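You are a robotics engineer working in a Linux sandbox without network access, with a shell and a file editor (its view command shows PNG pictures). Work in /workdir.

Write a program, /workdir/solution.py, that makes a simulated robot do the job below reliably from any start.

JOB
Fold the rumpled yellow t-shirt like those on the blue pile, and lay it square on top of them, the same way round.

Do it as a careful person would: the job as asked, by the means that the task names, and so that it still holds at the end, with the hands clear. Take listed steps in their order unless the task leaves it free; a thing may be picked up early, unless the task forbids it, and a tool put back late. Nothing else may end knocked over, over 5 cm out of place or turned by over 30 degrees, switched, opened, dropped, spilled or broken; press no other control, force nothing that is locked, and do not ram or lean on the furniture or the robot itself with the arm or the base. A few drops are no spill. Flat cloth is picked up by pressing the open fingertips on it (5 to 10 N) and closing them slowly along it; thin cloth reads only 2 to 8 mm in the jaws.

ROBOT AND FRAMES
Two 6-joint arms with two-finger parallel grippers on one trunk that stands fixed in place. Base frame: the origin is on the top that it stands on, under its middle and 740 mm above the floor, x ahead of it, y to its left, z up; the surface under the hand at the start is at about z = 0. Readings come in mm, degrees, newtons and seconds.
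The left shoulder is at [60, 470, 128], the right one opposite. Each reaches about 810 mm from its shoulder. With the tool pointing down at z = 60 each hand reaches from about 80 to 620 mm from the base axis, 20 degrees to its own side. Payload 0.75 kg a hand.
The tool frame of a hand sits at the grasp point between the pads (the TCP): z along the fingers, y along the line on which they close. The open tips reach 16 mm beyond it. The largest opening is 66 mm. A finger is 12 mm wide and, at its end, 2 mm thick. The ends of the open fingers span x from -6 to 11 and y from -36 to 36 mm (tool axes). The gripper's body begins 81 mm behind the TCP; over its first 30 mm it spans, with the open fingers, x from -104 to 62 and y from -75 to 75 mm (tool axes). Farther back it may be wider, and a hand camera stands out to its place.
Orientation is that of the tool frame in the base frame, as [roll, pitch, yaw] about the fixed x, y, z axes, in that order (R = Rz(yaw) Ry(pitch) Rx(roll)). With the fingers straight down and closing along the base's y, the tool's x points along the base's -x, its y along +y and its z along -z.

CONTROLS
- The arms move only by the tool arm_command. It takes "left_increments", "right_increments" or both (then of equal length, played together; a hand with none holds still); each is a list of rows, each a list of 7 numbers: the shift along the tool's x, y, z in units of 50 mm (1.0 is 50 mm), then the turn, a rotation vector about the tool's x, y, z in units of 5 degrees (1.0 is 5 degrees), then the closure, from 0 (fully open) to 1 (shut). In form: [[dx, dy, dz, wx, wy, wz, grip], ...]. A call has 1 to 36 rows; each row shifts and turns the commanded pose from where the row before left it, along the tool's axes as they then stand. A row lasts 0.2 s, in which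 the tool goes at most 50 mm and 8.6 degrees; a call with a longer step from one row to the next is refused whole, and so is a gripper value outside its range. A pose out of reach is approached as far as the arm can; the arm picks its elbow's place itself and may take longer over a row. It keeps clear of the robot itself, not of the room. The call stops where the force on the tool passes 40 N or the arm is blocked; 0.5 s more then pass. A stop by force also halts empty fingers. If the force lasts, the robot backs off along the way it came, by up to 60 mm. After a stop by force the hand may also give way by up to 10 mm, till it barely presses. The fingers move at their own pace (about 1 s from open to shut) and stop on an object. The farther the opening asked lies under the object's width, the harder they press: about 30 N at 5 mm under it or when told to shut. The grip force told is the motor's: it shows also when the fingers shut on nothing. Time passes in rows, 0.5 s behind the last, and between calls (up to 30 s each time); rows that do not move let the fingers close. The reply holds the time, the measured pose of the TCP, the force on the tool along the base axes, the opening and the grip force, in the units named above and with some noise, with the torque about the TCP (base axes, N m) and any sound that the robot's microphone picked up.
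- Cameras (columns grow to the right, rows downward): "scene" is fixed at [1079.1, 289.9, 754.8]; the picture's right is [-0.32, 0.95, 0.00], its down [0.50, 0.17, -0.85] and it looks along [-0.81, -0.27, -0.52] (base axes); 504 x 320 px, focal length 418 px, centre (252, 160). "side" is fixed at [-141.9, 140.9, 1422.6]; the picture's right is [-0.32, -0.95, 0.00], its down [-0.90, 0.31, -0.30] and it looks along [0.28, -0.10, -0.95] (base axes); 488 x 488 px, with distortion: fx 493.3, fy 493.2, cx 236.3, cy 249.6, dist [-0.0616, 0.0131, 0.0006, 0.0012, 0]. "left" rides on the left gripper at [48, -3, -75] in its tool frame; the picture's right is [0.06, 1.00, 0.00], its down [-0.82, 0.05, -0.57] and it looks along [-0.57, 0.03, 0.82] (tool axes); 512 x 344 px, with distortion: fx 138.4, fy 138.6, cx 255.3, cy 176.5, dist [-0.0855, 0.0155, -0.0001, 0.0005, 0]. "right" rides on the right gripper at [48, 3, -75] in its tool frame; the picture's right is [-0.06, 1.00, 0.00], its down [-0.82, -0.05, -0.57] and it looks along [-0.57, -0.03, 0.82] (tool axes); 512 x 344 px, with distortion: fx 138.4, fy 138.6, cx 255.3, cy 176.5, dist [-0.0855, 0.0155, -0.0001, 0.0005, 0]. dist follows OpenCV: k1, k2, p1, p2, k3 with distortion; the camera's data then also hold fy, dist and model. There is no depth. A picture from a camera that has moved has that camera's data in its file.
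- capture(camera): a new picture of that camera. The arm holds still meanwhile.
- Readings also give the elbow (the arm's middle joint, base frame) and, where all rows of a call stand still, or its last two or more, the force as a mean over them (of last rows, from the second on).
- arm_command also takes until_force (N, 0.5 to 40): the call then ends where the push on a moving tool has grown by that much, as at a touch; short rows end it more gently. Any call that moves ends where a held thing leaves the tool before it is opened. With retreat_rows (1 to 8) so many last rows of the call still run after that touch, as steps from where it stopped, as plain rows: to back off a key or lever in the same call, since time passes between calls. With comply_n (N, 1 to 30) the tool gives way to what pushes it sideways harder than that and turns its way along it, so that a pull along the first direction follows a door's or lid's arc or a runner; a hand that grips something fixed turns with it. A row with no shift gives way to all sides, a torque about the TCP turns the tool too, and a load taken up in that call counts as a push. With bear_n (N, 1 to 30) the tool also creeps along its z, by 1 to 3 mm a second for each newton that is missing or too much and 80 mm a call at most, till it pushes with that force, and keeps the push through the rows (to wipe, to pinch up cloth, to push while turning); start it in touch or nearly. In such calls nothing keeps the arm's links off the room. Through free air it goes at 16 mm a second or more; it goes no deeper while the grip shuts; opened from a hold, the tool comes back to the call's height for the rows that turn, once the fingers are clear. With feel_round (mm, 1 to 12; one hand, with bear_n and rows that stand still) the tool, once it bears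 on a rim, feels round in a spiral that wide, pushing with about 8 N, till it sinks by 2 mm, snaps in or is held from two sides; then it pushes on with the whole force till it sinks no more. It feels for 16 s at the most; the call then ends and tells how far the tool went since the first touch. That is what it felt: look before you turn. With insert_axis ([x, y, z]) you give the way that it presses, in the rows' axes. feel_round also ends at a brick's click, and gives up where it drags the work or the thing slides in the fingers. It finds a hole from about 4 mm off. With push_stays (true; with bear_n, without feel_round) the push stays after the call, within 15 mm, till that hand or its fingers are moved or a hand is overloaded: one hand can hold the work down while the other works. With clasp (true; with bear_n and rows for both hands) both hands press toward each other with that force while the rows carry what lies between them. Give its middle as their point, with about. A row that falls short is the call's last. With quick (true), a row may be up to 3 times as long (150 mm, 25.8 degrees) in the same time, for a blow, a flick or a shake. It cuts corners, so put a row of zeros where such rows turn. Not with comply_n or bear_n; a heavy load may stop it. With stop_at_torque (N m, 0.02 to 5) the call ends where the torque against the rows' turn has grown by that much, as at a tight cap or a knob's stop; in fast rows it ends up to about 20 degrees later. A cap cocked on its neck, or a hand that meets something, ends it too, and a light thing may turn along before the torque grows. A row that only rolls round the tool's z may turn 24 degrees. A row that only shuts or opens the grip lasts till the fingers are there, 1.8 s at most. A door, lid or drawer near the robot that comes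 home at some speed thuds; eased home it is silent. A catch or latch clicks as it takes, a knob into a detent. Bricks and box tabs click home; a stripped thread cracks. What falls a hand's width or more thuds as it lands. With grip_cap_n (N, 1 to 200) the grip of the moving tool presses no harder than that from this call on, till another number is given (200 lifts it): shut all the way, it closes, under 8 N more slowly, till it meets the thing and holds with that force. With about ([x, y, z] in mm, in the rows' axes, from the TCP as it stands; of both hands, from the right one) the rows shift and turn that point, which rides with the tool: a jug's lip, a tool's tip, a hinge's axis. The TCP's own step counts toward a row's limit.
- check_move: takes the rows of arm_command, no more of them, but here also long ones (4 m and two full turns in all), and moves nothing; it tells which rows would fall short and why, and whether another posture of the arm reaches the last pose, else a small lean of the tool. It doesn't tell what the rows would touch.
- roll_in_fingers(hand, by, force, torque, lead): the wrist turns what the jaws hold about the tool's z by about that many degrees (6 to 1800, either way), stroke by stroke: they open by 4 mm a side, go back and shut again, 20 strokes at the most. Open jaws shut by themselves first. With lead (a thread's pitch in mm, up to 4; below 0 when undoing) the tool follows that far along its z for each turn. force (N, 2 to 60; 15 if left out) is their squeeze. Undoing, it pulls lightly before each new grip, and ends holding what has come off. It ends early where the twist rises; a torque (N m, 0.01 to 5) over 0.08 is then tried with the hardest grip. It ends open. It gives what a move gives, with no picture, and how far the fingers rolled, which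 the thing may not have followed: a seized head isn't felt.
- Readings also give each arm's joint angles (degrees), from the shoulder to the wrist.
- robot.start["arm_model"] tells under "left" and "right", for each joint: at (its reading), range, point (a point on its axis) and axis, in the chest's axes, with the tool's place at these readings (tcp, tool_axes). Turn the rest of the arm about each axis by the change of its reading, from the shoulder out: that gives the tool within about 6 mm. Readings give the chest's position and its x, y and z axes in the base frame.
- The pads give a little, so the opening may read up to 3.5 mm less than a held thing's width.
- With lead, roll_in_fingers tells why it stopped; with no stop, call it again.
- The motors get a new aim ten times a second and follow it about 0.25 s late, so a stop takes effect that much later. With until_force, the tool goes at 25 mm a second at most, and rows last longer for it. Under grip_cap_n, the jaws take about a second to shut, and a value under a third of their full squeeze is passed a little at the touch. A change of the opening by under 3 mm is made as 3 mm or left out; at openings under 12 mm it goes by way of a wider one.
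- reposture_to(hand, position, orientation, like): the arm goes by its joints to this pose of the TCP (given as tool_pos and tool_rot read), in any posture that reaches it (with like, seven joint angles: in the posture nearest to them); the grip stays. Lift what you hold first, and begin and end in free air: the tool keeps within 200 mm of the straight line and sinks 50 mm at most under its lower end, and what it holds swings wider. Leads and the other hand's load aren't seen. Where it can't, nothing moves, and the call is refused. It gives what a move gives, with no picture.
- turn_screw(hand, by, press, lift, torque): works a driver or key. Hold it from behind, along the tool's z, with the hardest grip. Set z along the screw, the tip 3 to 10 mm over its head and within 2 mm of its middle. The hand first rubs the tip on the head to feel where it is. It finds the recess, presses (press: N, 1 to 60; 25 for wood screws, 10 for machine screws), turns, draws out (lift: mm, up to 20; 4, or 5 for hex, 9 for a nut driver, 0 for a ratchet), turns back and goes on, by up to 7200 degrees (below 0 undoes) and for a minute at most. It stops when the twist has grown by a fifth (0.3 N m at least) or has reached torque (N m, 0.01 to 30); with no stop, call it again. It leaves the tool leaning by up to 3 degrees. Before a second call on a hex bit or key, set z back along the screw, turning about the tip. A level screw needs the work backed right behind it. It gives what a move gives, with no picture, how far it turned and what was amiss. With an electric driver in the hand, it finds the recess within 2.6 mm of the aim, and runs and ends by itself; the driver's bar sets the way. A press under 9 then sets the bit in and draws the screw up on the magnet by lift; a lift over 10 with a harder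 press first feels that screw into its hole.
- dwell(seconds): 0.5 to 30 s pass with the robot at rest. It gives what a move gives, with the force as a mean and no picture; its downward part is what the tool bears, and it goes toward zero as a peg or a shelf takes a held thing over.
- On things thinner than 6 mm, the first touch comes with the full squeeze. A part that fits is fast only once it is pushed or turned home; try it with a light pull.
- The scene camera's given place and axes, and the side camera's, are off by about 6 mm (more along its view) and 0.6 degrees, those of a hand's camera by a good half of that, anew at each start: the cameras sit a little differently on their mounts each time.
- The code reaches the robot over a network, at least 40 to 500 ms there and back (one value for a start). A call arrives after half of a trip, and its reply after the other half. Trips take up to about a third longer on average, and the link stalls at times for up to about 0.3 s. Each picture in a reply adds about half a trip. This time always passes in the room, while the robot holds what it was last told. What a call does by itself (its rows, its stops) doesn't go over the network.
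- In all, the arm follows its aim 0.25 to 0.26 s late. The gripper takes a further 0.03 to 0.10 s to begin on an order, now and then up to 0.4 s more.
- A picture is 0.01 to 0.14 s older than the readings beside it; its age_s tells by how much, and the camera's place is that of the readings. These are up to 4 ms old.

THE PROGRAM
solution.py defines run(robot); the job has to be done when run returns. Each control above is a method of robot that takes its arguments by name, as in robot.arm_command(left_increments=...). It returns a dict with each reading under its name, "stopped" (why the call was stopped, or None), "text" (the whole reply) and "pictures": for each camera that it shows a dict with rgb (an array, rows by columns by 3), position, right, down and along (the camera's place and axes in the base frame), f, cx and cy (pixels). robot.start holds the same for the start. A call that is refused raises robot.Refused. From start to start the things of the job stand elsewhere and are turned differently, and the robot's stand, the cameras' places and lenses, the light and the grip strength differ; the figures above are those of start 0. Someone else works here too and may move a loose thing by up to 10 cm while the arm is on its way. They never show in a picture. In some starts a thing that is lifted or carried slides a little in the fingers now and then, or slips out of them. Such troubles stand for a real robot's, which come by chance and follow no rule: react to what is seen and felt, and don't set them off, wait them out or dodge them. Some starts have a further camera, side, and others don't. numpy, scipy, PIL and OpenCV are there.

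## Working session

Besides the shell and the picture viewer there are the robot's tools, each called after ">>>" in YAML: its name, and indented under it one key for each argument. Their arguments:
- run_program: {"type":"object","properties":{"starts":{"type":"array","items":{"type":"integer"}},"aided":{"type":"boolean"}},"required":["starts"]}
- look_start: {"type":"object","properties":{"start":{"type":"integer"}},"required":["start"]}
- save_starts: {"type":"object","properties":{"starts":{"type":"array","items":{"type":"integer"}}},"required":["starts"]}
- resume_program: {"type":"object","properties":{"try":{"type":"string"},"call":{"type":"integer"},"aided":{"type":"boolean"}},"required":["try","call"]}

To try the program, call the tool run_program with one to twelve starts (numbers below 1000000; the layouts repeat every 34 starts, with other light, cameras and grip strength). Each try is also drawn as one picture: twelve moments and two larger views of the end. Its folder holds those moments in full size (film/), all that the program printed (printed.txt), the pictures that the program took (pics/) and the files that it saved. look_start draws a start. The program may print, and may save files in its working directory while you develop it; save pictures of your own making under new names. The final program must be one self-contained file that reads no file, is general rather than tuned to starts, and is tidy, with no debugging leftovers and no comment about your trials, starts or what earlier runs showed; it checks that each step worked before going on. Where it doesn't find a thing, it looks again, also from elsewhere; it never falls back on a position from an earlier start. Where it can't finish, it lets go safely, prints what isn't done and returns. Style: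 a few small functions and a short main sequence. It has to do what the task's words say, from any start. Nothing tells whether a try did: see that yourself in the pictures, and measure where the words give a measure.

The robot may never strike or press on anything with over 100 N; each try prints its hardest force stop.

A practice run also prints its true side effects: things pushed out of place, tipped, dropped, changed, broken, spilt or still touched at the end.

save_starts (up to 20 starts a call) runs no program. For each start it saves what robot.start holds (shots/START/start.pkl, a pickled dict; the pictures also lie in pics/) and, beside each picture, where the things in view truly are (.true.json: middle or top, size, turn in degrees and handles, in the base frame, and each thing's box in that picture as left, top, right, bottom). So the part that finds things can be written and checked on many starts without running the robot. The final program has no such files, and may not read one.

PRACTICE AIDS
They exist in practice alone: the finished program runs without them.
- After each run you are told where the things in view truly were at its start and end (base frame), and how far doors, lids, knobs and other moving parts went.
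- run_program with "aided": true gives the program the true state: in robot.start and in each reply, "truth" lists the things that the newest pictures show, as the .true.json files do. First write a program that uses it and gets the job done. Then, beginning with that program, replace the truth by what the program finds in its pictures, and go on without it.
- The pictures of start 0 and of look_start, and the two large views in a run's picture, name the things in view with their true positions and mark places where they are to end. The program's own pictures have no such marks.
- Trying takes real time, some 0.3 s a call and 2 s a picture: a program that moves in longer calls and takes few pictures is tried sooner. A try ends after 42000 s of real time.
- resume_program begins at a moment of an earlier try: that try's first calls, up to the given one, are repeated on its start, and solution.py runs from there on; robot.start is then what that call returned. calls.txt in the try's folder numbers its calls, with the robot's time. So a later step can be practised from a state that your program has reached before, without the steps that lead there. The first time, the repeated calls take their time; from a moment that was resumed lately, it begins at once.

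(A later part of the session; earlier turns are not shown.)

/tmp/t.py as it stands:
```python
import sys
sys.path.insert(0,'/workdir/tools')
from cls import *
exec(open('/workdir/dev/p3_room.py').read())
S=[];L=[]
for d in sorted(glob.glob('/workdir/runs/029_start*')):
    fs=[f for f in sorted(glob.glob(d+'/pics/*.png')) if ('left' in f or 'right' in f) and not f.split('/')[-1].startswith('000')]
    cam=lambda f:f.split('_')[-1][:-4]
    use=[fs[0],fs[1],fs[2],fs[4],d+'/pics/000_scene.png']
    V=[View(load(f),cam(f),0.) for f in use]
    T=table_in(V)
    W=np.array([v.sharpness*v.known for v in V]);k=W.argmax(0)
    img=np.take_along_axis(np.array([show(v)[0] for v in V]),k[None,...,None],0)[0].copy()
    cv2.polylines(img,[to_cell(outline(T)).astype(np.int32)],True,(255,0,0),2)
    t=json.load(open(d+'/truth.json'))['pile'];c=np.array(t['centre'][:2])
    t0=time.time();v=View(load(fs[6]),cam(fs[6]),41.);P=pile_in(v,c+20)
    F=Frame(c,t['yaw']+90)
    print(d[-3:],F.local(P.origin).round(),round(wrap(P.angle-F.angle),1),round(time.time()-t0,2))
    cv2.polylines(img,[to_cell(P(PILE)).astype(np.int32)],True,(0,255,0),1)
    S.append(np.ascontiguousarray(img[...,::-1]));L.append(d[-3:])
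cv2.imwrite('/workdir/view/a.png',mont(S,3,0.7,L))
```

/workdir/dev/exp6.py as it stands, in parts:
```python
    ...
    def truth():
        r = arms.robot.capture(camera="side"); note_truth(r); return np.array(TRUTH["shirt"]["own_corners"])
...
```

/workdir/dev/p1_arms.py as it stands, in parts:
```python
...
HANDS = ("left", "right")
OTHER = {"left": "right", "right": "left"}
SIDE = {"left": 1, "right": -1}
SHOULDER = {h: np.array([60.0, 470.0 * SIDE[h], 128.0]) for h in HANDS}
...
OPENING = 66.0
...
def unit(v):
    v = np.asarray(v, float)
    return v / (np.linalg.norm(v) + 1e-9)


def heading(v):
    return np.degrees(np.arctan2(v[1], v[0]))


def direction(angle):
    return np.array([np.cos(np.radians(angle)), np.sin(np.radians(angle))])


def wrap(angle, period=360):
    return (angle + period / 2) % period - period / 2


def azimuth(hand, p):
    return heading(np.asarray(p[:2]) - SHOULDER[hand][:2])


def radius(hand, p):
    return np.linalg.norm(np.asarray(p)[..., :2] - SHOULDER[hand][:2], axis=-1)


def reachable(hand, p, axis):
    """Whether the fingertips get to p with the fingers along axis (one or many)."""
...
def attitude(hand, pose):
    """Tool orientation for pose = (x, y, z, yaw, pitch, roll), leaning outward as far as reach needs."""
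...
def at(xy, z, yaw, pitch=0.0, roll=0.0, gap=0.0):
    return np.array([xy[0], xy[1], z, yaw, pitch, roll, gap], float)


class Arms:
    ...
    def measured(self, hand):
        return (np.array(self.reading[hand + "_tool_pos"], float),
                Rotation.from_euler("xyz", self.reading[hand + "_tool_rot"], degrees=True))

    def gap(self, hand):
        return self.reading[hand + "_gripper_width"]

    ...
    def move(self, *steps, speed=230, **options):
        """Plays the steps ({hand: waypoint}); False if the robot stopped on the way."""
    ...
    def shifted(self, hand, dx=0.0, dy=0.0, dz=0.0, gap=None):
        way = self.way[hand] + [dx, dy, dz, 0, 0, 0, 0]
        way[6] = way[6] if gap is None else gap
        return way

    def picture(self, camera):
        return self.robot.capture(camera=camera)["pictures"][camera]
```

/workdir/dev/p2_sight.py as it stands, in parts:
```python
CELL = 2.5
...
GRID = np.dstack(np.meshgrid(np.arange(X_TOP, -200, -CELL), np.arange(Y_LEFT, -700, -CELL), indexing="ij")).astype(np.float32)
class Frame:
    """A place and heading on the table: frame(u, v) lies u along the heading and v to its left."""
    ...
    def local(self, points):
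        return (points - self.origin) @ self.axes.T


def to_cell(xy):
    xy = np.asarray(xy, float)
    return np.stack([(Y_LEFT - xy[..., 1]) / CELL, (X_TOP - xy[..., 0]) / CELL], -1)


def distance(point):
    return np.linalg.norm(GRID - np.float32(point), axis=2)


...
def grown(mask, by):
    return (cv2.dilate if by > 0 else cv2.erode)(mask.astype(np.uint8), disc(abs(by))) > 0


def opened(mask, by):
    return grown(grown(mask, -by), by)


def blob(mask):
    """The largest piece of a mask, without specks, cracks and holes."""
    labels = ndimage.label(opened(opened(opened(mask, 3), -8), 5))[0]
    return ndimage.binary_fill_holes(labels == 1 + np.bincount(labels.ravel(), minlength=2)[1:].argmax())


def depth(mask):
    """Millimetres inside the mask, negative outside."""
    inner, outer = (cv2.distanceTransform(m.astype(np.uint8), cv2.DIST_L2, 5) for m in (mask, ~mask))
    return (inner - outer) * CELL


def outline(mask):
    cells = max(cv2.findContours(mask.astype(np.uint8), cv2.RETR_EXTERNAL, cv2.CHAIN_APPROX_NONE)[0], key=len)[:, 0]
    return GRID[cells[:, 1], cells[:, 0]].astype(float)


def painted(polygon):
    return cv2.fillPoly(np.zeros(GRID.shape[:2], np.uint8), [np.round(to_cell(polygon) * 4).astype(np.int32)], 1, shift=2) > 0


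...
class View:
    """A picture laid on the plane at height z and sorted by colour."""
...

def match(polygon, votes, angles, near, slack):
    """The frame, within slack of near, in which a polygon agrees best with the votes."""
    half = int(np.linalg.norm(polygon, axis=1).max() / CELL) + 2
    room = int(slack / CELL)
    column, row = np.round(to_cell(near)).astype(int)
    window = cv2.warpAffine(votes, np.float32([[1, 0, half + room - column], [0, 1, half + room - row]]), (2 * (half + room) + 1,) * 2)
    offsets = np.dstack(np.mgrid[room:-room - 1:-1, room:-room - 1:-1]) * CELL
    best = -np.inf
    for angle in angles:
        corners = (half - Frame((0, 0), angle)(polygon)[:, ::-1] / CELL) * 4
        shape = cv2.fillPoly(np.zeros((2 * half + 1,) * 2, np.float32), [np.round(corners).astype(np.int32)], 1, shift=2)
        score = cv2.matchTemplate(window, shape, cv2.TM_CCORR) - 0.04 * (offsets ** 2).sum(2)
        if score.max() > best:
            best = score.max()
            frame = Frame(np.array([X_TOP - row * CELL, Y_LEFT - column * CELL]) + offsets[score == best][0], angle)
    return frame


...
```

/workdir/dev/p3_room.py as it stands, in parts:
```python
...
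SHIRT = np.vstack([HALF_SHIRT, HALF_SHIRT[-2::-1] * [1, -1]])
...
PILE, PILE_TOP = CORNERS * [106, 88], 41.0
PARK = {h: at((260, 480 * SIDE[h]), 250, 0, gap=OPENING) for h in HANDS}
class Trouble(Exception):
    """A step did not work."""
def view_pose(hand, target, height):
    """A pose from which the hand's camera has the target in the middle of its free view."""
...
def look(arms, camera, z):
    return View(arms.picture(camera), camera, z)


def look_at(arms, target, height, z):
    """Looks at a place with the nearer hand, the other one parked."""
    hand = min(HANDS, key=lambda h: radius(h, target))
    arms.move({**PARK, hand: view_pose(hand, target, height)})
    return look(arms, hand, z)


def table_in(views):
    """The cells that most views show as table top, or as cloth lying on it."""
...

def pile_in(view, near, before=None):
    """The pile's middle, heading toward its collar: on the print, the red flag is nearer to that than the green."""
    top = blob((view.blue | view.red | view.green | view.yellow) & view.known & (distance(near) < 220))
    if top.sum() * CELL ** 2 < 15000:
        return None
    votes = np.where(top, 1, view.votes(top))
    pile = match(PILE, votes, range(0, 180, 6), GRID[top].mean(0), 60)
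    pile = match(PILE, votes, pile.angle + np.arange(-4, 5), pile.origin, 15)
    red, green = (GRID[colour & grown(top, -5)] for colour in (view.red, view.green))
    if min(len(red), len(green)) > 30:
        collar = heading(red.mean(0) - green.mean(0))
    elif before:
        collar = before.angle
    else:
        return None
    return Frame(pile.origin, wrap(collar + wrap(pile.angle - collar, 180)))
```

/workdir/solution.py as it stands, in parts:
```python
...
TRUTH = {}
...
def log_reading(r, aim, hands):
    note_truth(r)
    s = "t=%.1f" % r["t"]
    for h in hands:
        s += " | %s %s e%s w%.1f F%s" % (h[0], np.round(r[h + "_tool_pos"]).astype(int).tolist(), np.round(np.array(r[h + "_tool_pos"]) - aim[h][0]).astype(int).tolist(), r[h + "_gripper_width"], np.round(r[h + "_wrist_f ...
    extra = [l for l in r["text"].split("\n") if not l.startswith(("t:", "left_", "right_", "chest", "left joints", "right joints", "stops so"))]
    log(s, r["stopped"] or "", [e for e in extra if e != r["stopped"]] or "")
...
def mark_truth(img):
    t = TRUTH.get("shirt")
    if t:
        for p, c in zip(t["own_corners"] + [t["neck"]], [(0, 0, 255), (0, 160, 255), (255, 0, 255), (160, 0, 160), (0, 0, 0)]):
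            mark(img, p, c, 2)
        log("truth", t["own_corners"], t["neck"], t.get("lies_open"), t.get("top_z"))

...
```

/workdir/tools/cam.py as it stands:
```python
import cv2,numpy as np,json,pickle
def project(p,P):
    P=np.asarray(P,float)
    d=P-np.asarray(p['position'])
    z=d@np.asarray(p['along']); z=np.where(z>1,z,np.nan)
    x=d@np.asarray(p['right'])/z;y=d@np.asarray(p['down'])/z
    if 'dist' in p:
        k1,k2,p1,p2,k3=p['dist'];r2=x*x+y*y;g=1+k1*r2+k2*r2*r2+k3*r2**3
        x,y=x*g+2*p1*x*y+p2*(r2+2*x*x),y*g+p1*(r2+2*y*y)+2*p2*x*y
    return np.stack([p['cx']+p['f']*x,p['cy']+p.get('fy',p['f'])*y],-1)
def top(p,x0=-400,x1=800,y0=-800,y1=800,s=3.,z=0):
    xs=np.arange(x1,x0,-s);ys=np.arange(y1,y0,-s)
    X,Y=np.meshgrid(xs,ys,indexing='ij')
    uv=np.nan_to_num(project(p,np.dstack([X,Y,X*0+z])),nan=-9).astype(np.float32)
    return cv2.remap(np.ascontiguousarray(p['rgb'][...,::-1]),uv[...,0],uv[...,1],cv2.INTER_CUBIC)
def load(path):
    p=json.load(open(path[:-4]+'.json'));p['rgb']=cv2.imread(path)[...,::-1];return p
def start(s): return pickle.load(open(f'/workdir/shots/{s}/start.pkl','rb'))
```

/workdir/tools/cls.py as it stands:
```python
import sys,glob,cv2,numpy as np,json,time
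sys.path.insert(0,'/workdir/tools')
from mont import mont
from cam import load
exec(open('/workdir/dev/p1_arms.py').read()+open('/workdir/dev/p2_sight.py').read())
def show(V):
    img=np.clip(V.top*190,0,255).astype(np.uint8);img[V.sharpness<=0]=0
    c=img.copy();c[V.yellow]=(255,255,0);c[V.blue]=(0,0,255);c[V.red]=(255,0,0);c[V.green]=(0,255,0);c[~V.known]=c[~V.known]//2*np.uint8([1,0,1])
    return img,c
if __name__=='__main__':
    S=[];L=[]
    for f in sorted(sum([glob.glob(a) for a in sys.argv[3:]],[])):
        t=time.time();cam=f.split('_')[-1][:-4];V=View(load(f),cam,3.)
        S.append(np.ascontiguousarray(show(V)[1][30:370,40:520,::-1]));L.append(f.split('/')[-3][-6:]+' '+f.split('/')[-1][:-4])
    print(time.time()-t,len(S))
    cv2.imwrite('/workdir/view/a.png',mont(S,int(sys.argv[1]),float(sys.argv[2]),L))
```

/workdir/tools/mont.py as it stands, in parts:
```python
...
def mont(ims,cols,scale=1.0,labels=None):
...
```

View /workdir/view/a.png

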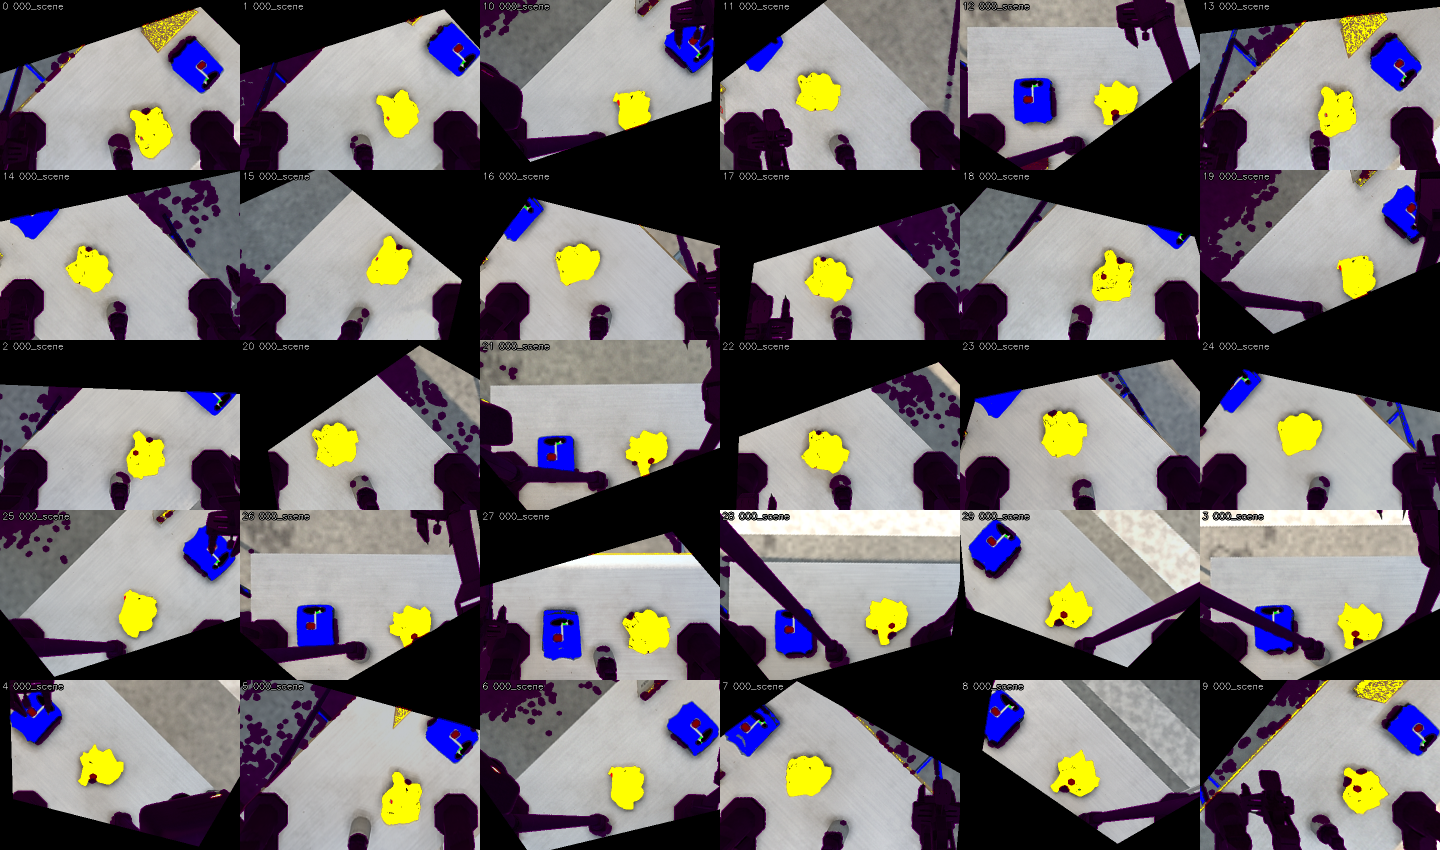

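```bash
cd /workdir && sed -i 's/view.yellow) \& view.known \& (distance(near) < 220))/view.yellow) \& (view.sharpness > 0) \& (distance(near) < 220))/' dev/p3_room.py && python /tmp/t.py
```

```text
170 [ 1. -4.] 2.0 0.09
171 [ 1. 18.] 2.0 0.09
172 [ 1. -3.] -4.0 0.09
173 [ 4. 15.] 4.0 0.1
174 [6. 4.] -6.0 0.09
175 [-6. -3.] -4.0 0.09
177 [-1.  4.] 4.0 0.1
178 [15.  2.] 4.0 0.09
181 [-12.  15.] 4.0 0.1
182 [17. 10.] -4.0 0.1
191 [-4. -5.] 2.0 0.1
196 [ 16. -10.] 2.0 0.1
```

View /workdir/view/a.png

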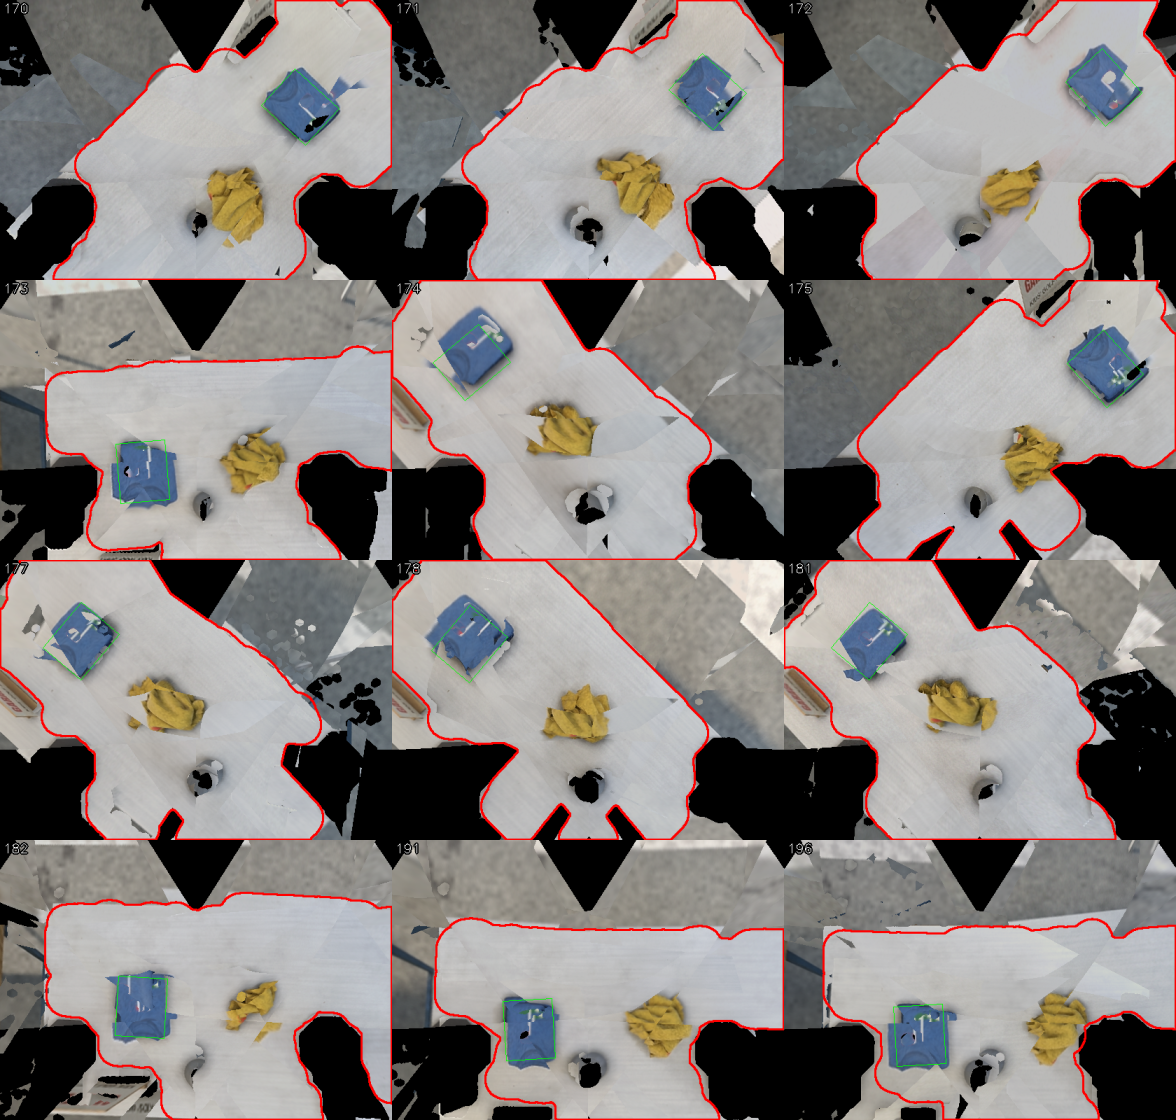

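```bash
cd /workdir && python - <<'EOF'
p='/workdir/dev/p2_sight.py';s=open(p).read()
s=s[:s.index('def match(')]+'''def least_clash(votes, reference, slack):
    """The shift that makes one map of votes contradict another least, and in how many cells it then does."""
    room = int(slack / CELL)
    rows, columns = (slice(k.min(), k.max() + 1) for k in np.nonzero(votes))
    window = np.pad(reference, room)[rows.start:rows.stop + 2 * room, columns.start:columns.stop + 2 * room]
    shifts = np.dstack(np.mgrid[room:-room - 1:-1, room:-room - 1:-1]) * CELL
    clash = sum(cv2.matchTemplate(np.float32(window * s < 0), np.float32(votes[rows, columns] * s > 0), cv2.TM_CCORR) for s in (1, -1))
    best = np.unravel_index((clash + 0.04 * (shifts ** 2).sum(2)).argmin(), clash.shape)
    return shifts[best], clash[best]


def moved(image, shift):
    column, row = -np.round(np.asarray(shift)[::-1] / CELL)
    return cv2.warpAffine(np.float32(image), np.float32([[1, 0, column], [0, 1, row]]), image.shape[::-1])


def box(mask, along):
    """The middle, heading and sides of the rectangle round a mask whose length lies nearest to along."""
    points = outline(mask)
    angle = along + wrap(cv2.minAreaRect(np.float32(points))[2] - along, 90)
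    low, high = np.percentile(Frame((0, 0), angle).local(points), (6, 94), axis=0)
    return Frame(Frame((0, 0), angle)((low + high) / 2), angle), high - low + CELL
'''
open(p,'w').write(s)
p='/workdir/dev/p3_room.py';s=open(p).read()
s=s[:s.index('def pile_in(')]+'''def pile_in(view, near, collar=None):
    """The pile's mask and frame, heading to its collar: the print's red flag is nearer to that than its green."""
    colours = view.blue | view.red | view.green | (view.yellow if collar is not None else False)
    top = blob(colours & (view.sharpness > 0) & (distance(near) < 240))
    red, green = (GRID[colour & grown(top, -5)] for colour in (view.red, view.green))
    if collar is None and min(len(red), len(green)) > 30:
        collar = heading(red.mean(0) - green.mean(0))
    if top.sum() * CELL ** 2 < 28000 or collar is None:
        return top, None
    return top, box(top, collar)[0]


def refine(view, seen, mask, point, slack=60):
    """How far from where a mask has it a close view shows the part round a point."""
    votes = view.votes(seen) * (distance(point) < 110)
    if not (votes > 0).any():
        raise Trouble("the cloth is not where it was seen")
    return -least_clash(votes, np.where(mask, 1, -1), slack)[0]


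class Room:
    """What is known of the table, and where on it the pile lies."""

    def __init__(self, arms):
        self.arms, self.pile = arms, None
        self.cameras = [c for c in ("side", "scene") if c in arms.robot.start["pictures"]]
        self.cameras = ["side", "scene"] if RESUMED else self.cameras  # dev
        views = [look(arms, c, 0) for c in self.cameras]
        for poses in ({h: at((300, 380 * SIDE[h]), 380, 0, 8, gap=OPENING) for h in HANDS},
                      {h: view_pose(h, (280, 130 * SIDE[h]), 380) for h in HANDS}):
            arms.move(poses)
            views += [look(arms, h, 0) for h in HANDS]
        self.table = table_in(views)
        blue = blob((sum(v.sharpness * v.votes(v.blue) for v in views) > 0) & self.table)
        if not blue.any():
            raise Trouble("the blue pile was not found")
        self.find_pile(GRID[blue].mean(0))

    def find_pile(self, near):
        """Measures the pile from above, and then from close by."""
        collar = self.pile.angle if self.pile else None
        for height in (270, 330, 270):
            top, pile = pile_in(look_at(self.arms, near, height, PILE_TOP), near, collar)
            if pile and np.linalg.norm(pile.origin - near) < 45:
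                view = look_at(self.arms, pile.origin, 145, PILE_TOP)
                seen = pile_in(view, pile.origin, pile.angle)[0]
                self.pile = Frame(pile.origin - least_clash(view.votes(seen) * grown(top, 50), np.where(top, 1, -1), 30)[0], pile.angle)
                log("pile", pile.origin.round(), self.pile.origin.round(), round(pile.angle), TRUTH.get("pile", {}).get("centre"), TRUTH.get("pile", {}).get("yaw"))  # dev
                return self.pile
            near = GRID[top].mean(0) if top.any() else near
        raise Trouble("the blue pile could not be measured")

    def crowding(self, points):
        """Squared millimetres by which points come too near the table's edge, the pile or the robot."""
        free = depth(self.table & ~painted(self.pile(PILE * 1.08)) & (distance((0, 0)) > 45))
        cells = np.moveaxis(to_cell(points)[..., ::-1], -1, 0)
        return np.maximum(20 - ndimage.map_coordinates(free, cells, order=0, mode="nearest"), 0) ** 2

    def cost(self, frame, body, effort):
        return self.crowding(np.array([frame(p) for p in body])).sum(0) + effort(frame)

    def plan(self, angles, body, effort):
        """The frame that keeps a body's points on free table and asks the least effort of the arms."""
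        origins = GRID[::5, ::5].reshape(-1, 2)
        origins = origins[(origins[:, 0] > 0) & (origins[:, 0] < 600) & (np.abs(origins[:, 1]) < 420)]
        costs = np.array([self.cost(Frame(origins, a), body, effort) + 2 * (a - np.mean(angles)) ** 2 for a in angles])
        turn, place = np.unravel_index(costs.argmin(), costs.shape)
        log("plan", origins[place], angles[turn], round(costs.min()))  # dev
        return Frame(origins[place], angles[turn])

    def find_shirt(self, z=3.0):
        """The shirt's mask, and whether its print shows; the hands look where the fixed cameras can't."""
        self.arms.move(PARK)
        around = grown(self.table, 50)
        votes, unseen, red = np.zeros(around.shape, np.float32), np.ones(around.shape, bool), np.zeros(around.shape, bool)
        places = [(280, 150), (280, -150), (150, 280), (150, -280)]
        view, cameras = look(self.arms, self.cameras[0], z), self.cameras[1:]
        for _ in range(7):
            new = view.votes(view.yellow) * around
            shift = least_clash(new, votes, 45)[0] if ((new > 0) & (votes > 0)).sum() > 800 else (0, 0)
            votes = np.where(votes != 0, votes, moved(new, shift))
            red |= moved(view.red & (view.sharpness > 0), shift) > 0
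            picture = merge_picture(view, shift, votes, _)  # dev
            shirt = blob(votes > 0)
            hidden = opened(grown(shirt, 15) & ~shirt & (votes == 0) & unseen & around, 4)
            found = shirt.sum() * CELL ** 2 > 12000
            if found and hidden.sum() < 70:
                break
            if cameras:
                view = look(self.arms, cameras.pop(), z)
            elif found or places:
                target = GRID[hidden][np.argsort(GRID[hidden][:, 1])[hidden.sum() // 2]] if found else places.pop(0)
                view = look_at(self.arms, target, 330, z)
                unseen &= (view.sharpness < 0.15) & (distance(target) > 60)
        if not found:
            raise Trouble("the yellow shirt was not found")
        LAST[:] = [picture, shirt]  # dev
        return shirt, (opened(red, 3) & shirt).sum() > 40


def strain(hand, points, limit):
    """Squared millimetres by which points lie outside a hand's easy reach."""
    reach = radius(hand, points)
    cramped = np.maximum(200 - reach, 0) + np.maximum(115 - np.linalg.norm(points, axis=-1), 0)
    return np.maximum(reach - limit, 0) ** 2 + 9 * cramped ** 2 + 1e-3 * (reach - 450) ** 2


def strains(*pairs):
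    """The effort of taking the pairs (first, second, limit) with left and right hand, and the other way round."""
    return [sum(strain(one, first, limit) + strain(OTHER[one], second, limit) for first, second, limit in pairs) for one in HANDS]


def share_out(*pairs):
    """The hands for the first and the second points of the pairs."""
    return HANDS if np.argmin(strains(*pairs)) == 0 else HANDS[::-1]
'''
open(p,'w').write(s)
EOF
cat > dev/p4_grip.py <<'EOF'


def grip_pose(hand, point, closing, z=0.0):
    """The least turned and leant pose that sets both fingertips level at a point."""
    base = azimuth(hand, point)
    wanted = wrap(closing - 90 - base, 180)
    options = [(abs(wanted) * (1 - share) + 0.5 * pitch, base + wanted * share, pitch)
               for share in np.linspace(0, 1, 10) for pitch in range(0, 50, 2)]
    for _, yaw, pitch in sorted(options):
        axis = np.append(direction(yaw) * np.sin(np.radians(pitch)), -np.cos(np.radians(pitch)))
        if reachable(hand, np.append(point + 6 * direction(base), z + 12), axis):
            return at(point, z, yaw, pitch)
    raise Trouble("a part of the shirt lies out of reach")


def leaning(pose, toward, angle):
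    """The pose with its fingers leant toward a heading."""
    return pose + np.r_[0, 0, 0, 0, angle * direction(toward - pose[3]), 0]


def backed(hand, pose, back, ahead=0.0, gap=OPENING):
    """The pose drawn back along its fingers and moved toward where its camera looks."""
    turn = attitude(hand, pose)
    return np.r_[pose[:3] - turn.apply([ahead, 0, back]), pose[3:6], gap]


def sight(arms, mask, poses, z):
    """Corrects grip poses by what each hand's camera sees from just above them."""
    shifts = {h: np.zeros(2) for h in poses}
    for _ in range(3):
        aimed = {h: poses[h] + np.r_[shifts[h], np.zeros(5)] for h in poses}
        arms.move({h: backed(h, aimed[h], 105, 40) for h in poses})
        before = dict(shifts)
        for h in poses:
            view = look(arms, h, z)
            shifts[h] = shifts[h] + refine(view, view.yellow, moved(mask, shifts[h]) > 0, aimed[h][:2])
            show_sight(view, mask, shifts[h], poses[h])  # dev
        if all(np.linalg.norm(shifts[h] - before[h]) < 30 for h in poses):
            break
    log("sight", shifts)  # dev
    return {h: poses[h] + np.r_[shifts[h], np.zeros(5)] for h in poses}


def close_on(arms, poses, gap, press=7):
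    """Presses the open fingertips on the cloth and closes them along it."""
    arms.move({h: backed(h, poses[h], 45, gap=gap) for h in poses}, {**{h: backed(h, poses[h], 2, gap=gap) for h in poses}, "speed": 70})
    arms.move({**{h: arms.shifted(h) for h in poses}, "rows": 2}, {h: arms.shifted(h, gap=0) for h in poses}, bear_n=press)
    log("closed", {h: arms.gap(h) for h in poses})  # dev


def pinch(arms, mask, poses, gap=50, least=0.8):
    """Pinches the shirt at each hand's pose; a hand that misses looks and tries again, farther in."""
    inside = GRID[mask]
    for _ in range(3):
        close_on(arms, sight(arms, mask, poses, 3 + max(p[2] for p in poses.values())), gap)
        missed = [h for h in poses if arms.gap(h) < least]
        if not missed:
            return
        release(arms, missed)
        poses = {h: poses[h] + np.r_[10 * inward(inside, poses[h][:2]), np.zeros(5)] for h in missed}
    raise Trouble("the shirt could not be pinched")


def carry(arms, *steps, speed=220):
    """Moves with the shirt in the shut hands, and checks that it has stayed there."""
    hands = [h for h in HANDS if arms.way[h][6] == 0]
    if not arms.move(*steps, speed=speed) or any(arms.gap(h) < 0.6 for h in hands):
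        raise Trouble("the shirt slipped or caught")


def release(arms, hands, gap=40):
    arms.move({h: arms.shifted(h, gap=gap) for h in hands}, {h: arms.shifted(h, dz=35, gap=gap) for h in hands},
              {h: backed(h, arms.shifted(h, dz=60), 70, gap=gap) for h in hands})


def inward(inside, point):
    return unit(inside[np.linalg.norm(inside - point, axis=1) < 55].mean(0) - point)


def extreme(mask, toward, near=(0, 0), within=np.inf):
    """The outline's farthest point along a heading."""
    points = outline(mask)
    return points[np.argmax(points @ direction(toward) - 3 * np.maximum(np.linalg.norm(points - near, axis=1) - within, 0))]


def corner_pose(hand, mask, corner, z=0.0):
    """The pose for a pinch just inside a corner of the outline."""
    way = inward(GRID[mask], corner)
    return grip_pose(hand, corner + 20 * way, heading(way), z)
EOF
cat > dev/p5_spread.py <<'EOF'


def pick_up(arms, room, shirt):
    """Takes the rumpled shirt by the part that sticks out most; gives the hand that has it."""
    middle = GRID[shirt].mean(0)
    view = look_at(arms, middle, 280, 10)
    shirt = blob(view.yellow & (view.sharpness > 0) & grown(shirt, 90))
    if not shirt.any():
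        raise Trouble("the shirt is no longer where it was seen")
    points = outline(shirt)
    spread = np.linalg.norm(points - GRID[shirt].mean(0), axis=1)
    cut = ~grown(view.sharpness > 0, -15)[tuple(np.round(to_cell(points)).astype(int).T[::-1])]
    trouble = np.sqrt(np.minimum(*(strain(h, points, 580) for h in HANDS)) + 9 * room.crowding(points)) + 200 * cut
    corner = points[np.argmax(spread - trouble)]
    hand = min(HANDS, key=lambda h: strain(h, corner, 580))
    on_pile = (np.abs(room.pile.local(corner)) < PILE[0] + 10).all()
    arms.move({OTHER[hand]: PARK[OTHER[hand]]})
    pinch(arms, shirt, {hand: corner_pose(hand, shirt, corner, PILE_TOP * on_pile)})
    return hand


def take_lowest(arms, room, holder, length):
    """Hangs the shirt from one hand, trails it on the table and pinches its end with the other."""
    taker, low = OTHER[holder], 180
    run = np.sqrt(length ** 2 - low ** 2) + 30
    lane = room.plan(90 * SIDE[holder] + np.arange(-45, 46, 15), [(u, v) for u in (-20, 100, 200, 300) for v in (-90, 90)],
                     lambda f: strain(holder, f(0, 0), 540) + strain(holder, f(run, 0), 540) + strain(taker, f(0, 0), 480) + strain(taker, f(120, 0), 600))
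    yaw = azimuth(holder, lane.origin)
    carry(arms, {holder: arms.shifted(holder, dz=150)}, {holder: at(lane.origin, 590, yaw), taker: PARK[taker]}, {"rows": 2},
          {holder: at(lane(run, 0), low, (yaw + azimuth(holder, lane(run, 0))) / 2), taker: view_pose(taker, lane(0, 0), 300), "speed": 190})
    for height in (300, 170):
        view = look(arms, taker, 3)
        tail = blob(view.yellow & (view.sharpness > 0) & grown(room.table, 50))
        if not tail.any():
            raise Trouble("the shirt's end was not seen")
        end = extreme(tail, lane.angle + 180)
        if height > 200:
            arms.move({taker: view_pose(taker, end, 170)})
    pinch(arms, tail, {taker: corner_pose(taker, tail, end)})
    return np.linalg.norm(arms.way["left"][:3] - arms.way["right"][:3])


def lay_diagonal(arms, room, span):
    """Lays the shirt out from two opposite corners; gives its mask and two corners of one side."""
    ends = {h: (0, SIDE[h] * span / 2) for h in HANDS}
    line = room.plan(np.arange(-30, 31, 10), [*ends.values(), (0, 0), (-230, 130), (-230, -130), (-230, 0)],
                     lambda f: sum(strain(h, f(ends[h]), 560) + strain(h, f(-230, SIDE[h] * span / 2), 560)
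                                   + strain(h, f(-210, -SIDE[h] * 130), 620) for h in HANDS))

    def across(u, z):
        return {h: at(line(u, ends[h][1]), z, line.angle - 60 * SIDE[h]) for h in HANDS}

    low = min(HANDS, key=lambda h: arms.way[h][2])
    carry(arms, {low: arms.shifted(low, dz=120)}, across(-120, 430), across(-230, 410), {"rows": 2},
          {**across(-220, 340), "speed": 180}, {**across(60, 190), "speed": 200}, across(0, 30))
    release(arms, HANDS)
    shirt = room.find_shirt()[0]
    free = extreme(shirt, line.angle + 180)
    side = np.sign(line.local(free)[1])
    held = extreme(shirt, line.angle + 90 * side, line(0, side * span / 2), 50)
    show_shirt("diag", [free, held])  # dev
    return shirt, (free, held)


def open_up(arms, room, shirt):
    """From any heap to a shirt that lies with two corners of one side free."""
    holder, length = pick_up(arms, room, shirt), 440
    for _ in range(4):
        span = take_lowest(arms, room, holder, length)
        log("span", span)  # dev
        if span > 430 and length > 440:
            break
        release(arms, [holder], OPENING)
        holder, length = OTHER[holder], 500
    return lay_diagonal(arms, room, min(1.02 * span, 470))


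HEM_GRIP, CUFF_GRIP = np.array([18.0, 149.0]), np.array([292.0, 220.0])
STRIP_GRIP, FOLDED_TO, SPINE = 76.0, 358.0, 212.0


def folding_effort(frame):
    """How hard it is for the arms to fold a shirt that lies in this frame."""
    sides = sum(np.minimum(*strains((frame(HEM_GRIP * [1, s]), frame(CUFF_GRIP * [1, s]), 600))) for s in (1, -1))
    hem = np.minimum(*strains((frame(16, STRIP_GRIP), frame(16, -STRIP_GRIP), 660), (frame(FOLDED_TO, STRIP_GRIP), frame(FOLDED_TO, -STRIP_GRIP), 700)))
    return sides + hem + np.minimum(*strains((frame(SPINE, 82), frame(SPINE, -82), 600)))


def lay_side(arms, room, shirt, corners, known):
    """Lifts the shirt by two corners of one side (if known: hem, then sleeve) and draws it flat toward the robot."""
    hands = share_out((*corners, 600))
    pinch(arms, shirt, {h: corner_pose(h, shirt, c) for h, c in zip(hands, corners)})
    collar = SIDE[hands[1]] if known else -1
    place = room.plan(90 * collar + np.arange(-30, 31, 5), SHIRT, folding_effort)
    goals = dict(zip(hands, (place(18, 140 * collar), place(314, 236 * collar))))
    if not known:
        goals = {h: place(190 + 150 * collar * SIDE[h], 205 * collar) for h in HANDS}
    middle, line = (goals["left"] + goals["right"]) / 2, goals["left"] - goals["right"]
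    away = direction(heading(line) - 90)
    turn = wrap(heading(line) - heading(arms.way["left"] - arms.way["right"]))
    yaws = {h: azimuth(h, middle) + np.clip(wrap(arms.way[h][3] + turn - azimuth(h, middle)), -100, 100) for h in HANDS}

    def spread(out, z, share=1.0):
        while True:
            poses = {h: at(middle + (goals[h] - middle) * share + away * out, z, yaws[h]) for h in HANDS}
            if out < 0 or all(np.linalg.norm(poses[h][:3] - SHOULDER[h]) < 745 for h in HANDS):
                return poses
            out -= 10

    carry(arms, {h: arms.shifted(h, dz=100) for h in HANDS}, spread(250, 540, 0.95))
    carry(arms, spread(450, 530), {"rows": 2}, {**spread(470, 450), "speed": 200}, {**spread(150, 165), "speed": 200}, spread(0, 25))
    release(arms, HANDS)


def fit_shirt(shirt):
    """The frame (at the hem, heading to the collar) of the flat shirt most like a mask, and how alike they are."""
    votes, middle = np.where(shirt, 1, -1), GRID[shirt].mean(0)

    def laid(angle):
        frame = Frame(middle - 220 * direction(angle), angle)
        model = painted(frame(SHIRT))
        shift = least_clash(np.float32(model), votes, 90)[0]
        frame = Frame(frame.origin + shift, angle)
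        model = painted(frame(SHIRT))
        return (model & shirt).sum() / (model | shirt).sum(), angle, frame

    rough = max(laid(angle) for angle in range(0, 360, 12))[1]
    likeness, _, frame = max(laid(rough + turn) for turn in np.arange(-8, 8.1, 1))
    return frame, likeness


def side_corners(shirt, frame, side):
    """A side's hem corner and sleeve tip, and how far they lie from where a flat shirt has them."""
    places = frame(0, 157 * side), frame(330, 255 * side)
    corners = [extreme(shirt, frame.angle + side * turn, place, 110) for turn, place in zip((135, 70), places)]
    return corners, sum(np.linalg.norm(c - p) for c, p in zip(corners, places))


def spread_out(arms, room):
    """Works on the shirt till it lies flat and face down within reach; gives its mask and frame."""
    while arms.reading["t"] < TIME_LIMIT:
        shirt, face_up = room.find_shirt()
        frame, likeness = fit_shirt(shirt)
        cost = room.cost(frame, SHIRT, folding_effort)
        near = -np.sign(frame.axes[1, 0])
        sides = {s: side_corners(shirt, frame, s) for s in (1, -1)}
        log("state", round(likeness, 3), "up" if face_up else "down", "cost", round(cost), "off near/far", round(sides[near][1]), round(sides[-near][1]), frame.origin.round(), frame.angle)  # dev
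        show_shirt("state", sides[1][0] + sides[-1][0], frame(SHIRT), "%.2f %s" % (likeness, "up" if face_up else "down"))  # dev
        if likeness > 0.87 and not face_up and cost < 25000 and max(off for _, off in sides.values()) < 90:
            return shirt, frame
        side = min(sides, key=lambda s: sides[s][1] + 70 * ((s == near) == face_up) + np.sqrt(min(strains((*sides[s][0], 680)))))
        if likeness > 0.64 and sides[side][1] < 190:
            lay_side(arms, room, shirt, sides[side][0], True)
        else:
            lay_side(arms, room, *open_up(arms, room, shirt), False)
    raise Trouble("the shirt could not be laid flat in time")
EOF
cat > dev/p0_dev.py <<'EOF'
import os as _os, time as _time, json as _json, traceback as _tb
import numpy as np, cv2
_T0 = _time.time()
_LOG = open("log.txt", "a")
START = int(_os.getcwd().split("start")[-1].split("_")[0]) if "start" in _os.getcwd() else -1
RESUMED = False
_N = [0]; TRUTH = {}; LAST = [None, None]; _MOS = [None, None]
def log(*a):
    print("[%5.0f]" % (_time.time() - _T0), *a, file=_LOG, flush=True)
def note_truth(r):
    for x in r.get("truth", []) or []:
        if "yellow" in x["name"]: TRUTH["shirt"] = x
        if "blue" in x["name"] and x["centre"][2] > 20: TRUTH["pile"] = x
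    return r
def log_reading(r, aim, hands):
    note_truth(r)
    s = "t=%.1f" % r["t"]
    for h in hands:
        s += " | %s %s e%s w%.1f F%s" % (h[0], np.round(r[h + "_tool_pos"]).astype(int).tolist(), np.round(np.array(r[h + "_tool_pos"]) - aim[h][0]).astype(int).tolist(), r[h + "_gripper_width"], np.round(r[h + "_wrist_force"]).astype(int).tolist())
    extra = [l for l in r["text"].split("\n") if l and not l.startswith(("t:", "left_", "right_", "chest", "left joints", "right joints", "stops so"))]
    log(s, r["stopped"] or "", [e for e in extra if e != r["stopped"]] or "")
def save(tag, rgb):
    _N[0] += 1; log("saved", _N[0], tag)
    cv2.imwrite("d%03d_%s.jpg" % (_N[0], tag), np.ascontiguousarray(rgb[..., ::-1]), [cv2.IMWRITE_JPEG_QUALITY, 92])
def mark(img, xy, col=(255, 0, 0), r=4):
    cv2.circle(img, tuple(int(v) for v in np.round(to_cell(np.asarray(xy)[:2]))), r, col, 1, cv2.LINE_AA)
def draw(img, poly, col):
    cv2.polylines(img, [np.round(to_cell(poly)).astype(np.int32)], True, col, 1)
def mark_truth(img):
    t = TRUTH.get("shirt")
    if t:
        for p, c in zip(t["own_corners"] + [t["neck"]], [(0, 0, 255), (0, 160, 255), (255, 0, 255), (160, 0, 160), (0, 0, 0)]):
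            mark(img, p, c, 2); mark(img, p, c, 1)
        log("truth", t["own_corners"], t["neck"], t.get("lies_open"), t.get("top_z"))
def rgb_of(view):
    return np.ascontiguousarray(np.clip(view.top * 190, 0, 255).astype(np.uint8) * (view.sharpness > 0)[..., None])
def merge_picture(view, shift, votes, k):
    img = np.dstack([moved(c, shift) for c in np.moveaxis(rgb_of(view), 2, 0)]).astype(np.uint8)
    good = moved((view.known | grown(blob(view.yellow), 0)) & (view.sharpness > 0), shift) > 0
    if k: img = np.where((good & ~_MOS[1])[..., None], img, _MOS[0]); good |= _MOS[1]; log("merged", k, shift)
    _MOS[:] = img, good
    return img
def show_shirt(tag, points=(), poly=None, text=""):
    img = np.ascontiguousarray(LAST[0]).copy(); mark_truth(img)
    for p in points: mark(img, p, (255, 0, 0), 5)
    if poly is not None: draw(img, poly, (0, 110, 0))
    img = img[70:370, 90:470].copy(); cv2.putText(img, text, (4, 292), 0, 0.6, (255, 0, 0), 2); save(tag, img)
def show_sight(view, mask, shift, pose):
    img = rgb_of(view); draw(img, outline(mask) + shift, (0, 110, 0)); mark_truth(img); p = pose[:2] + shift
    for s in (1, -1): mark(img, p + s * 22 * direction(pose[3] + 90), (255, 0, 0), 2)
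    c, r = np.round(to_cell(p)).astype(int); img = np.pad(img, ((60, 60), (60, 60), (0, 0)))
    save("sight", cv2.resize(img[r:r + 120, c:c + 120], None, fx=2, fy=2, interpolation=cv2.INTER_CUBIC))
def snap(arms, tag):
    save(tag, arms.picture("scene")["rgb"])
EOF
sed -i 's/        return self.robot.capture(camera=camera)\["pictures"\]\[camera\]/        reply = self.robot.capture(camera=camera)\n        note_truth(reply)  # dev\n        return reply["pictures"][camera]/' dev/p1_arms.py
cat > tools/build.py <<'EOF'
import sys,glob
final='final' in sys.argv
extra=[a for a in sys.argv[1:] if a.endswith('.py')]
parts=sorted(glob.glob('/workdir/dev/p[1-9]_*.py'))
s=''.join(open(p).read() for p in parts)
if final: s=''.join(l for l in s.splitlines(True) if not l.rstrip().endswith('# dev'))
else: s=open('/workdir/dev/p0_dev.py').read()+s+''.join(open(e).read() for e in extra)
open('/workdir/solution.py','w').write(s);compile(s,'solution.py','exec');print(len(s.splitlines()),'lines')
EOF
cat > /tmp/t.py <<'EOF'
import sys,os
os.chdir('/tmp');sys.path.insert(0,'/workdir/tools')
from cls import *
for f in ['p0_dev','p1_arms','p2_sight','p3_room','p4_grip','p5_spread']: exec(open(f'/workdir/dev/{f}.py').read())
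S=[];L=[]
for n in (170,171,173,182,174,181):
    d=f'/workdir/runs/029_start{n}'
    fs=[f for f in sorted(glob.glob(d+'/pics/*.png')) if ('left' in f or 'right' in f) and not f.split('/')[-1].startswith('000')]
    cam=lambda f:f.split('_')[-1][:-4]
    V=[View(load(f),cam(f),0.) for f in [fs[0],fs[1],fs[2],fs[4],d+'/pics/000_scene.png']]
    room=Room.__new__(Room);room.table=table_in(V)
    t=json.load(open(d+'/truth.json'))['pile'];c=np.array(t['centre'][:2]);F=Frame(c,t['yaw']+90)
    v=View(load(fs[6]),cam(fs[6]),41.);top,P=pile_in(v,c+20);room.pile=P
    print(n,F.local(P.origin).round(),round(wrap(P.angle-F.angle),1),box(top,P.angle)[1].round())
    img=np.zeros((*room.table.shape,3),np.uint8);img[room.table]=200;draw(img,P(PILE),(255,0,0))
    t0=time.time()
    for collar,col in((1,(0,0,255)),(-1,(0,140,0))):
        f=room.plan(90*collar+np.arange(-30,31,5),SHIRT,folding_effort);draw(img,f(SHIRT),col)
        print('  flat',f.origin,f.angle,round(room.cost(f,SHIRT,folding_effort)),round(folding_effort(f)),[[round(radius(h,f(u,v))) for h in HANDS] for u,v in((16,76),(16,-76),(358,76),(358,-76))])
    print(time.time()-t0)
    span=470;ends = {h: (0, SIDE[h] * span / 2) for h in HANDS}
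    line = room.plan(np.arange(-30, 31, 10), [*ends.values(), (0, 0), (-230, 130), (-230, -130), (-230, 0)],lambda f: sum(strain(h, f(ends[h]), 560) + strain(h, f(-230, SIDE[h] * span / 2), 560)+ strain(h, f(-210, -SIDE[h] * 130), 620) for h in HANDS))
    draw(img,line([(0,235),(-230,130),(-230,-130),(0,-235)]),(255,0,255))
    for holder in HANDS:
        taker=OTHER[holder];run=496
        lane = room.plan(90 * SIDE[holder] + np.arange(-45, 46, 15), [(u, v) for u in (-20, 100, 200, 300) for v in (-90, 90)],lambda f: strain(holder, f(0, 0), 540) + strain(holder, f(run, 0), 540) + strain(taker, f(0, 0), 480) + strain(taker, f(120, 0), 600))
        draw(img,lane([(0,0),(run,0)]),(0,0,0));mark(img,lane.origin,(0,0,0))
    S.append(img);L.append(str(n))
cv2.imwrite('/workdir/view/a.png',mont(S,3,0.8,L))
EOF
python /tmp/t.py; tail -30 /tmp/log.txt | tr '\n' ' '
```

```text
170 [-0. -2.] -1.0 [206. 172.]
  flat [ 187.5 -162.5] 90 146 146 [[619, 328], [649, 382], [279, 667], [342, 696]]
  flat [187.5 162.5] -90 146 146 [[382, 649], [328, 619], [696, 342], [667, 279]]
0.2201683521270752
171 [ 5. 17.] 1.0 [202. 170.]
  flat [ 187.5 -162.5] 90 146 146 [[619, 328], [649, 382], [279, 667], [342, 696]]
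  flat [187.5 162.5] -90 146 146 [[382, 649], [328, 619], [696, 342], [667, 279]]
0.24285888671875
173 [ 8. 14.] 3.8 [201. 173.]
  flat [200.  -87.5] 105 268 267 [[565, 383], [563, 467], [233, 709], [227, 758]]
  flat [137.5 162.5] -80 275 269 [[347, 649], [336, 604], [682, 363], [676, 275]]
0.2276926040649414
182 [15.  8.] -1.0 [204. 175.]
  flat [312.5 -75. ] 110 838 248 [[583, 422], [596, 540], [242, 708], [272, 784]]
  flat [187.5 162.5] -90 146 146 [[382, 649], [328, 619], [696, 342], [667, 279]]
0.24947881698608398
174 [ 0. -1.] -2.3 [199. 168.]
  flat [ 187.5 -162.5] 90 146 146 [[619, 328], [649, 382], [279, 667], [342, 696]]
  flat [187.5 162.5] -90 162 146 [[382, 649], [328, 619], [696, 342], [667, 279]]
0.2510194778442383
181 [-16.  14.] 0.2 [204. 169.]
  flat [ 187.5 -162.5] 90 146 146 [[619, 328], [649, 382], [279, 667], [342, 696]]
  flat [187.5 162.5] -90 146 146 [[382, 649], [328, 619], [696, 342], [667, 279]]
0.2660043239593506
[    1] plan [ 187.5 -162.5] 90 146 [    1] plan [187.5 162.5] -90 146 [    1] plan [387.5   0. ] 0 133 [    1] plan [262.5 -37.5] 90 131 [    1] plan [262.5  37.5] -90 131 [    1] plan [ 187.5 -162.5] 90 146 [    1] plan [187.5 162.5] -90 146 [    1] plan [412.5   0. ] 0 125 [    2] plan [262.5 -37.5] 90 131 [    2] plan [262.5  37.5] -90 131 [    2] plan [200.  -87.5] 105 718 [    2] plan [137.5 162.5] -80 475 [    2] plan [475.   0.] 0 535 [    2] plan [275.  -37.5] 75 686 [    2] plan [262.5  37.5] -90 131 [    3] plan [312.5 -75. ] 110 1638 [    3] plan [187.5 162.5] -90 146 [    3] plan [112.5  25. ] 10 435 [    3] plan [300. -50.] 60 3171 [    3] plan [262.5  37.5] -90 131 [    4] plan [ 187.5 -162.5] 90 146 [    4] plan [187.5 162.5] -90 162 [    4] plan [375.   12.5] 0 140 [    4] plan [262.5 -37.5] 90 131 [    4] plan [262.5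  37.5] -90 131 [    4] plan [ 187.5 -162.5] 90 146 [    5] plan [187.5 162.5] -90 146 [    5] plan [425.   0.] 0 122 [    5] plan [262.5 -37.5] 90 131 [    5] plan [262.5  37.5] -90 131 
```

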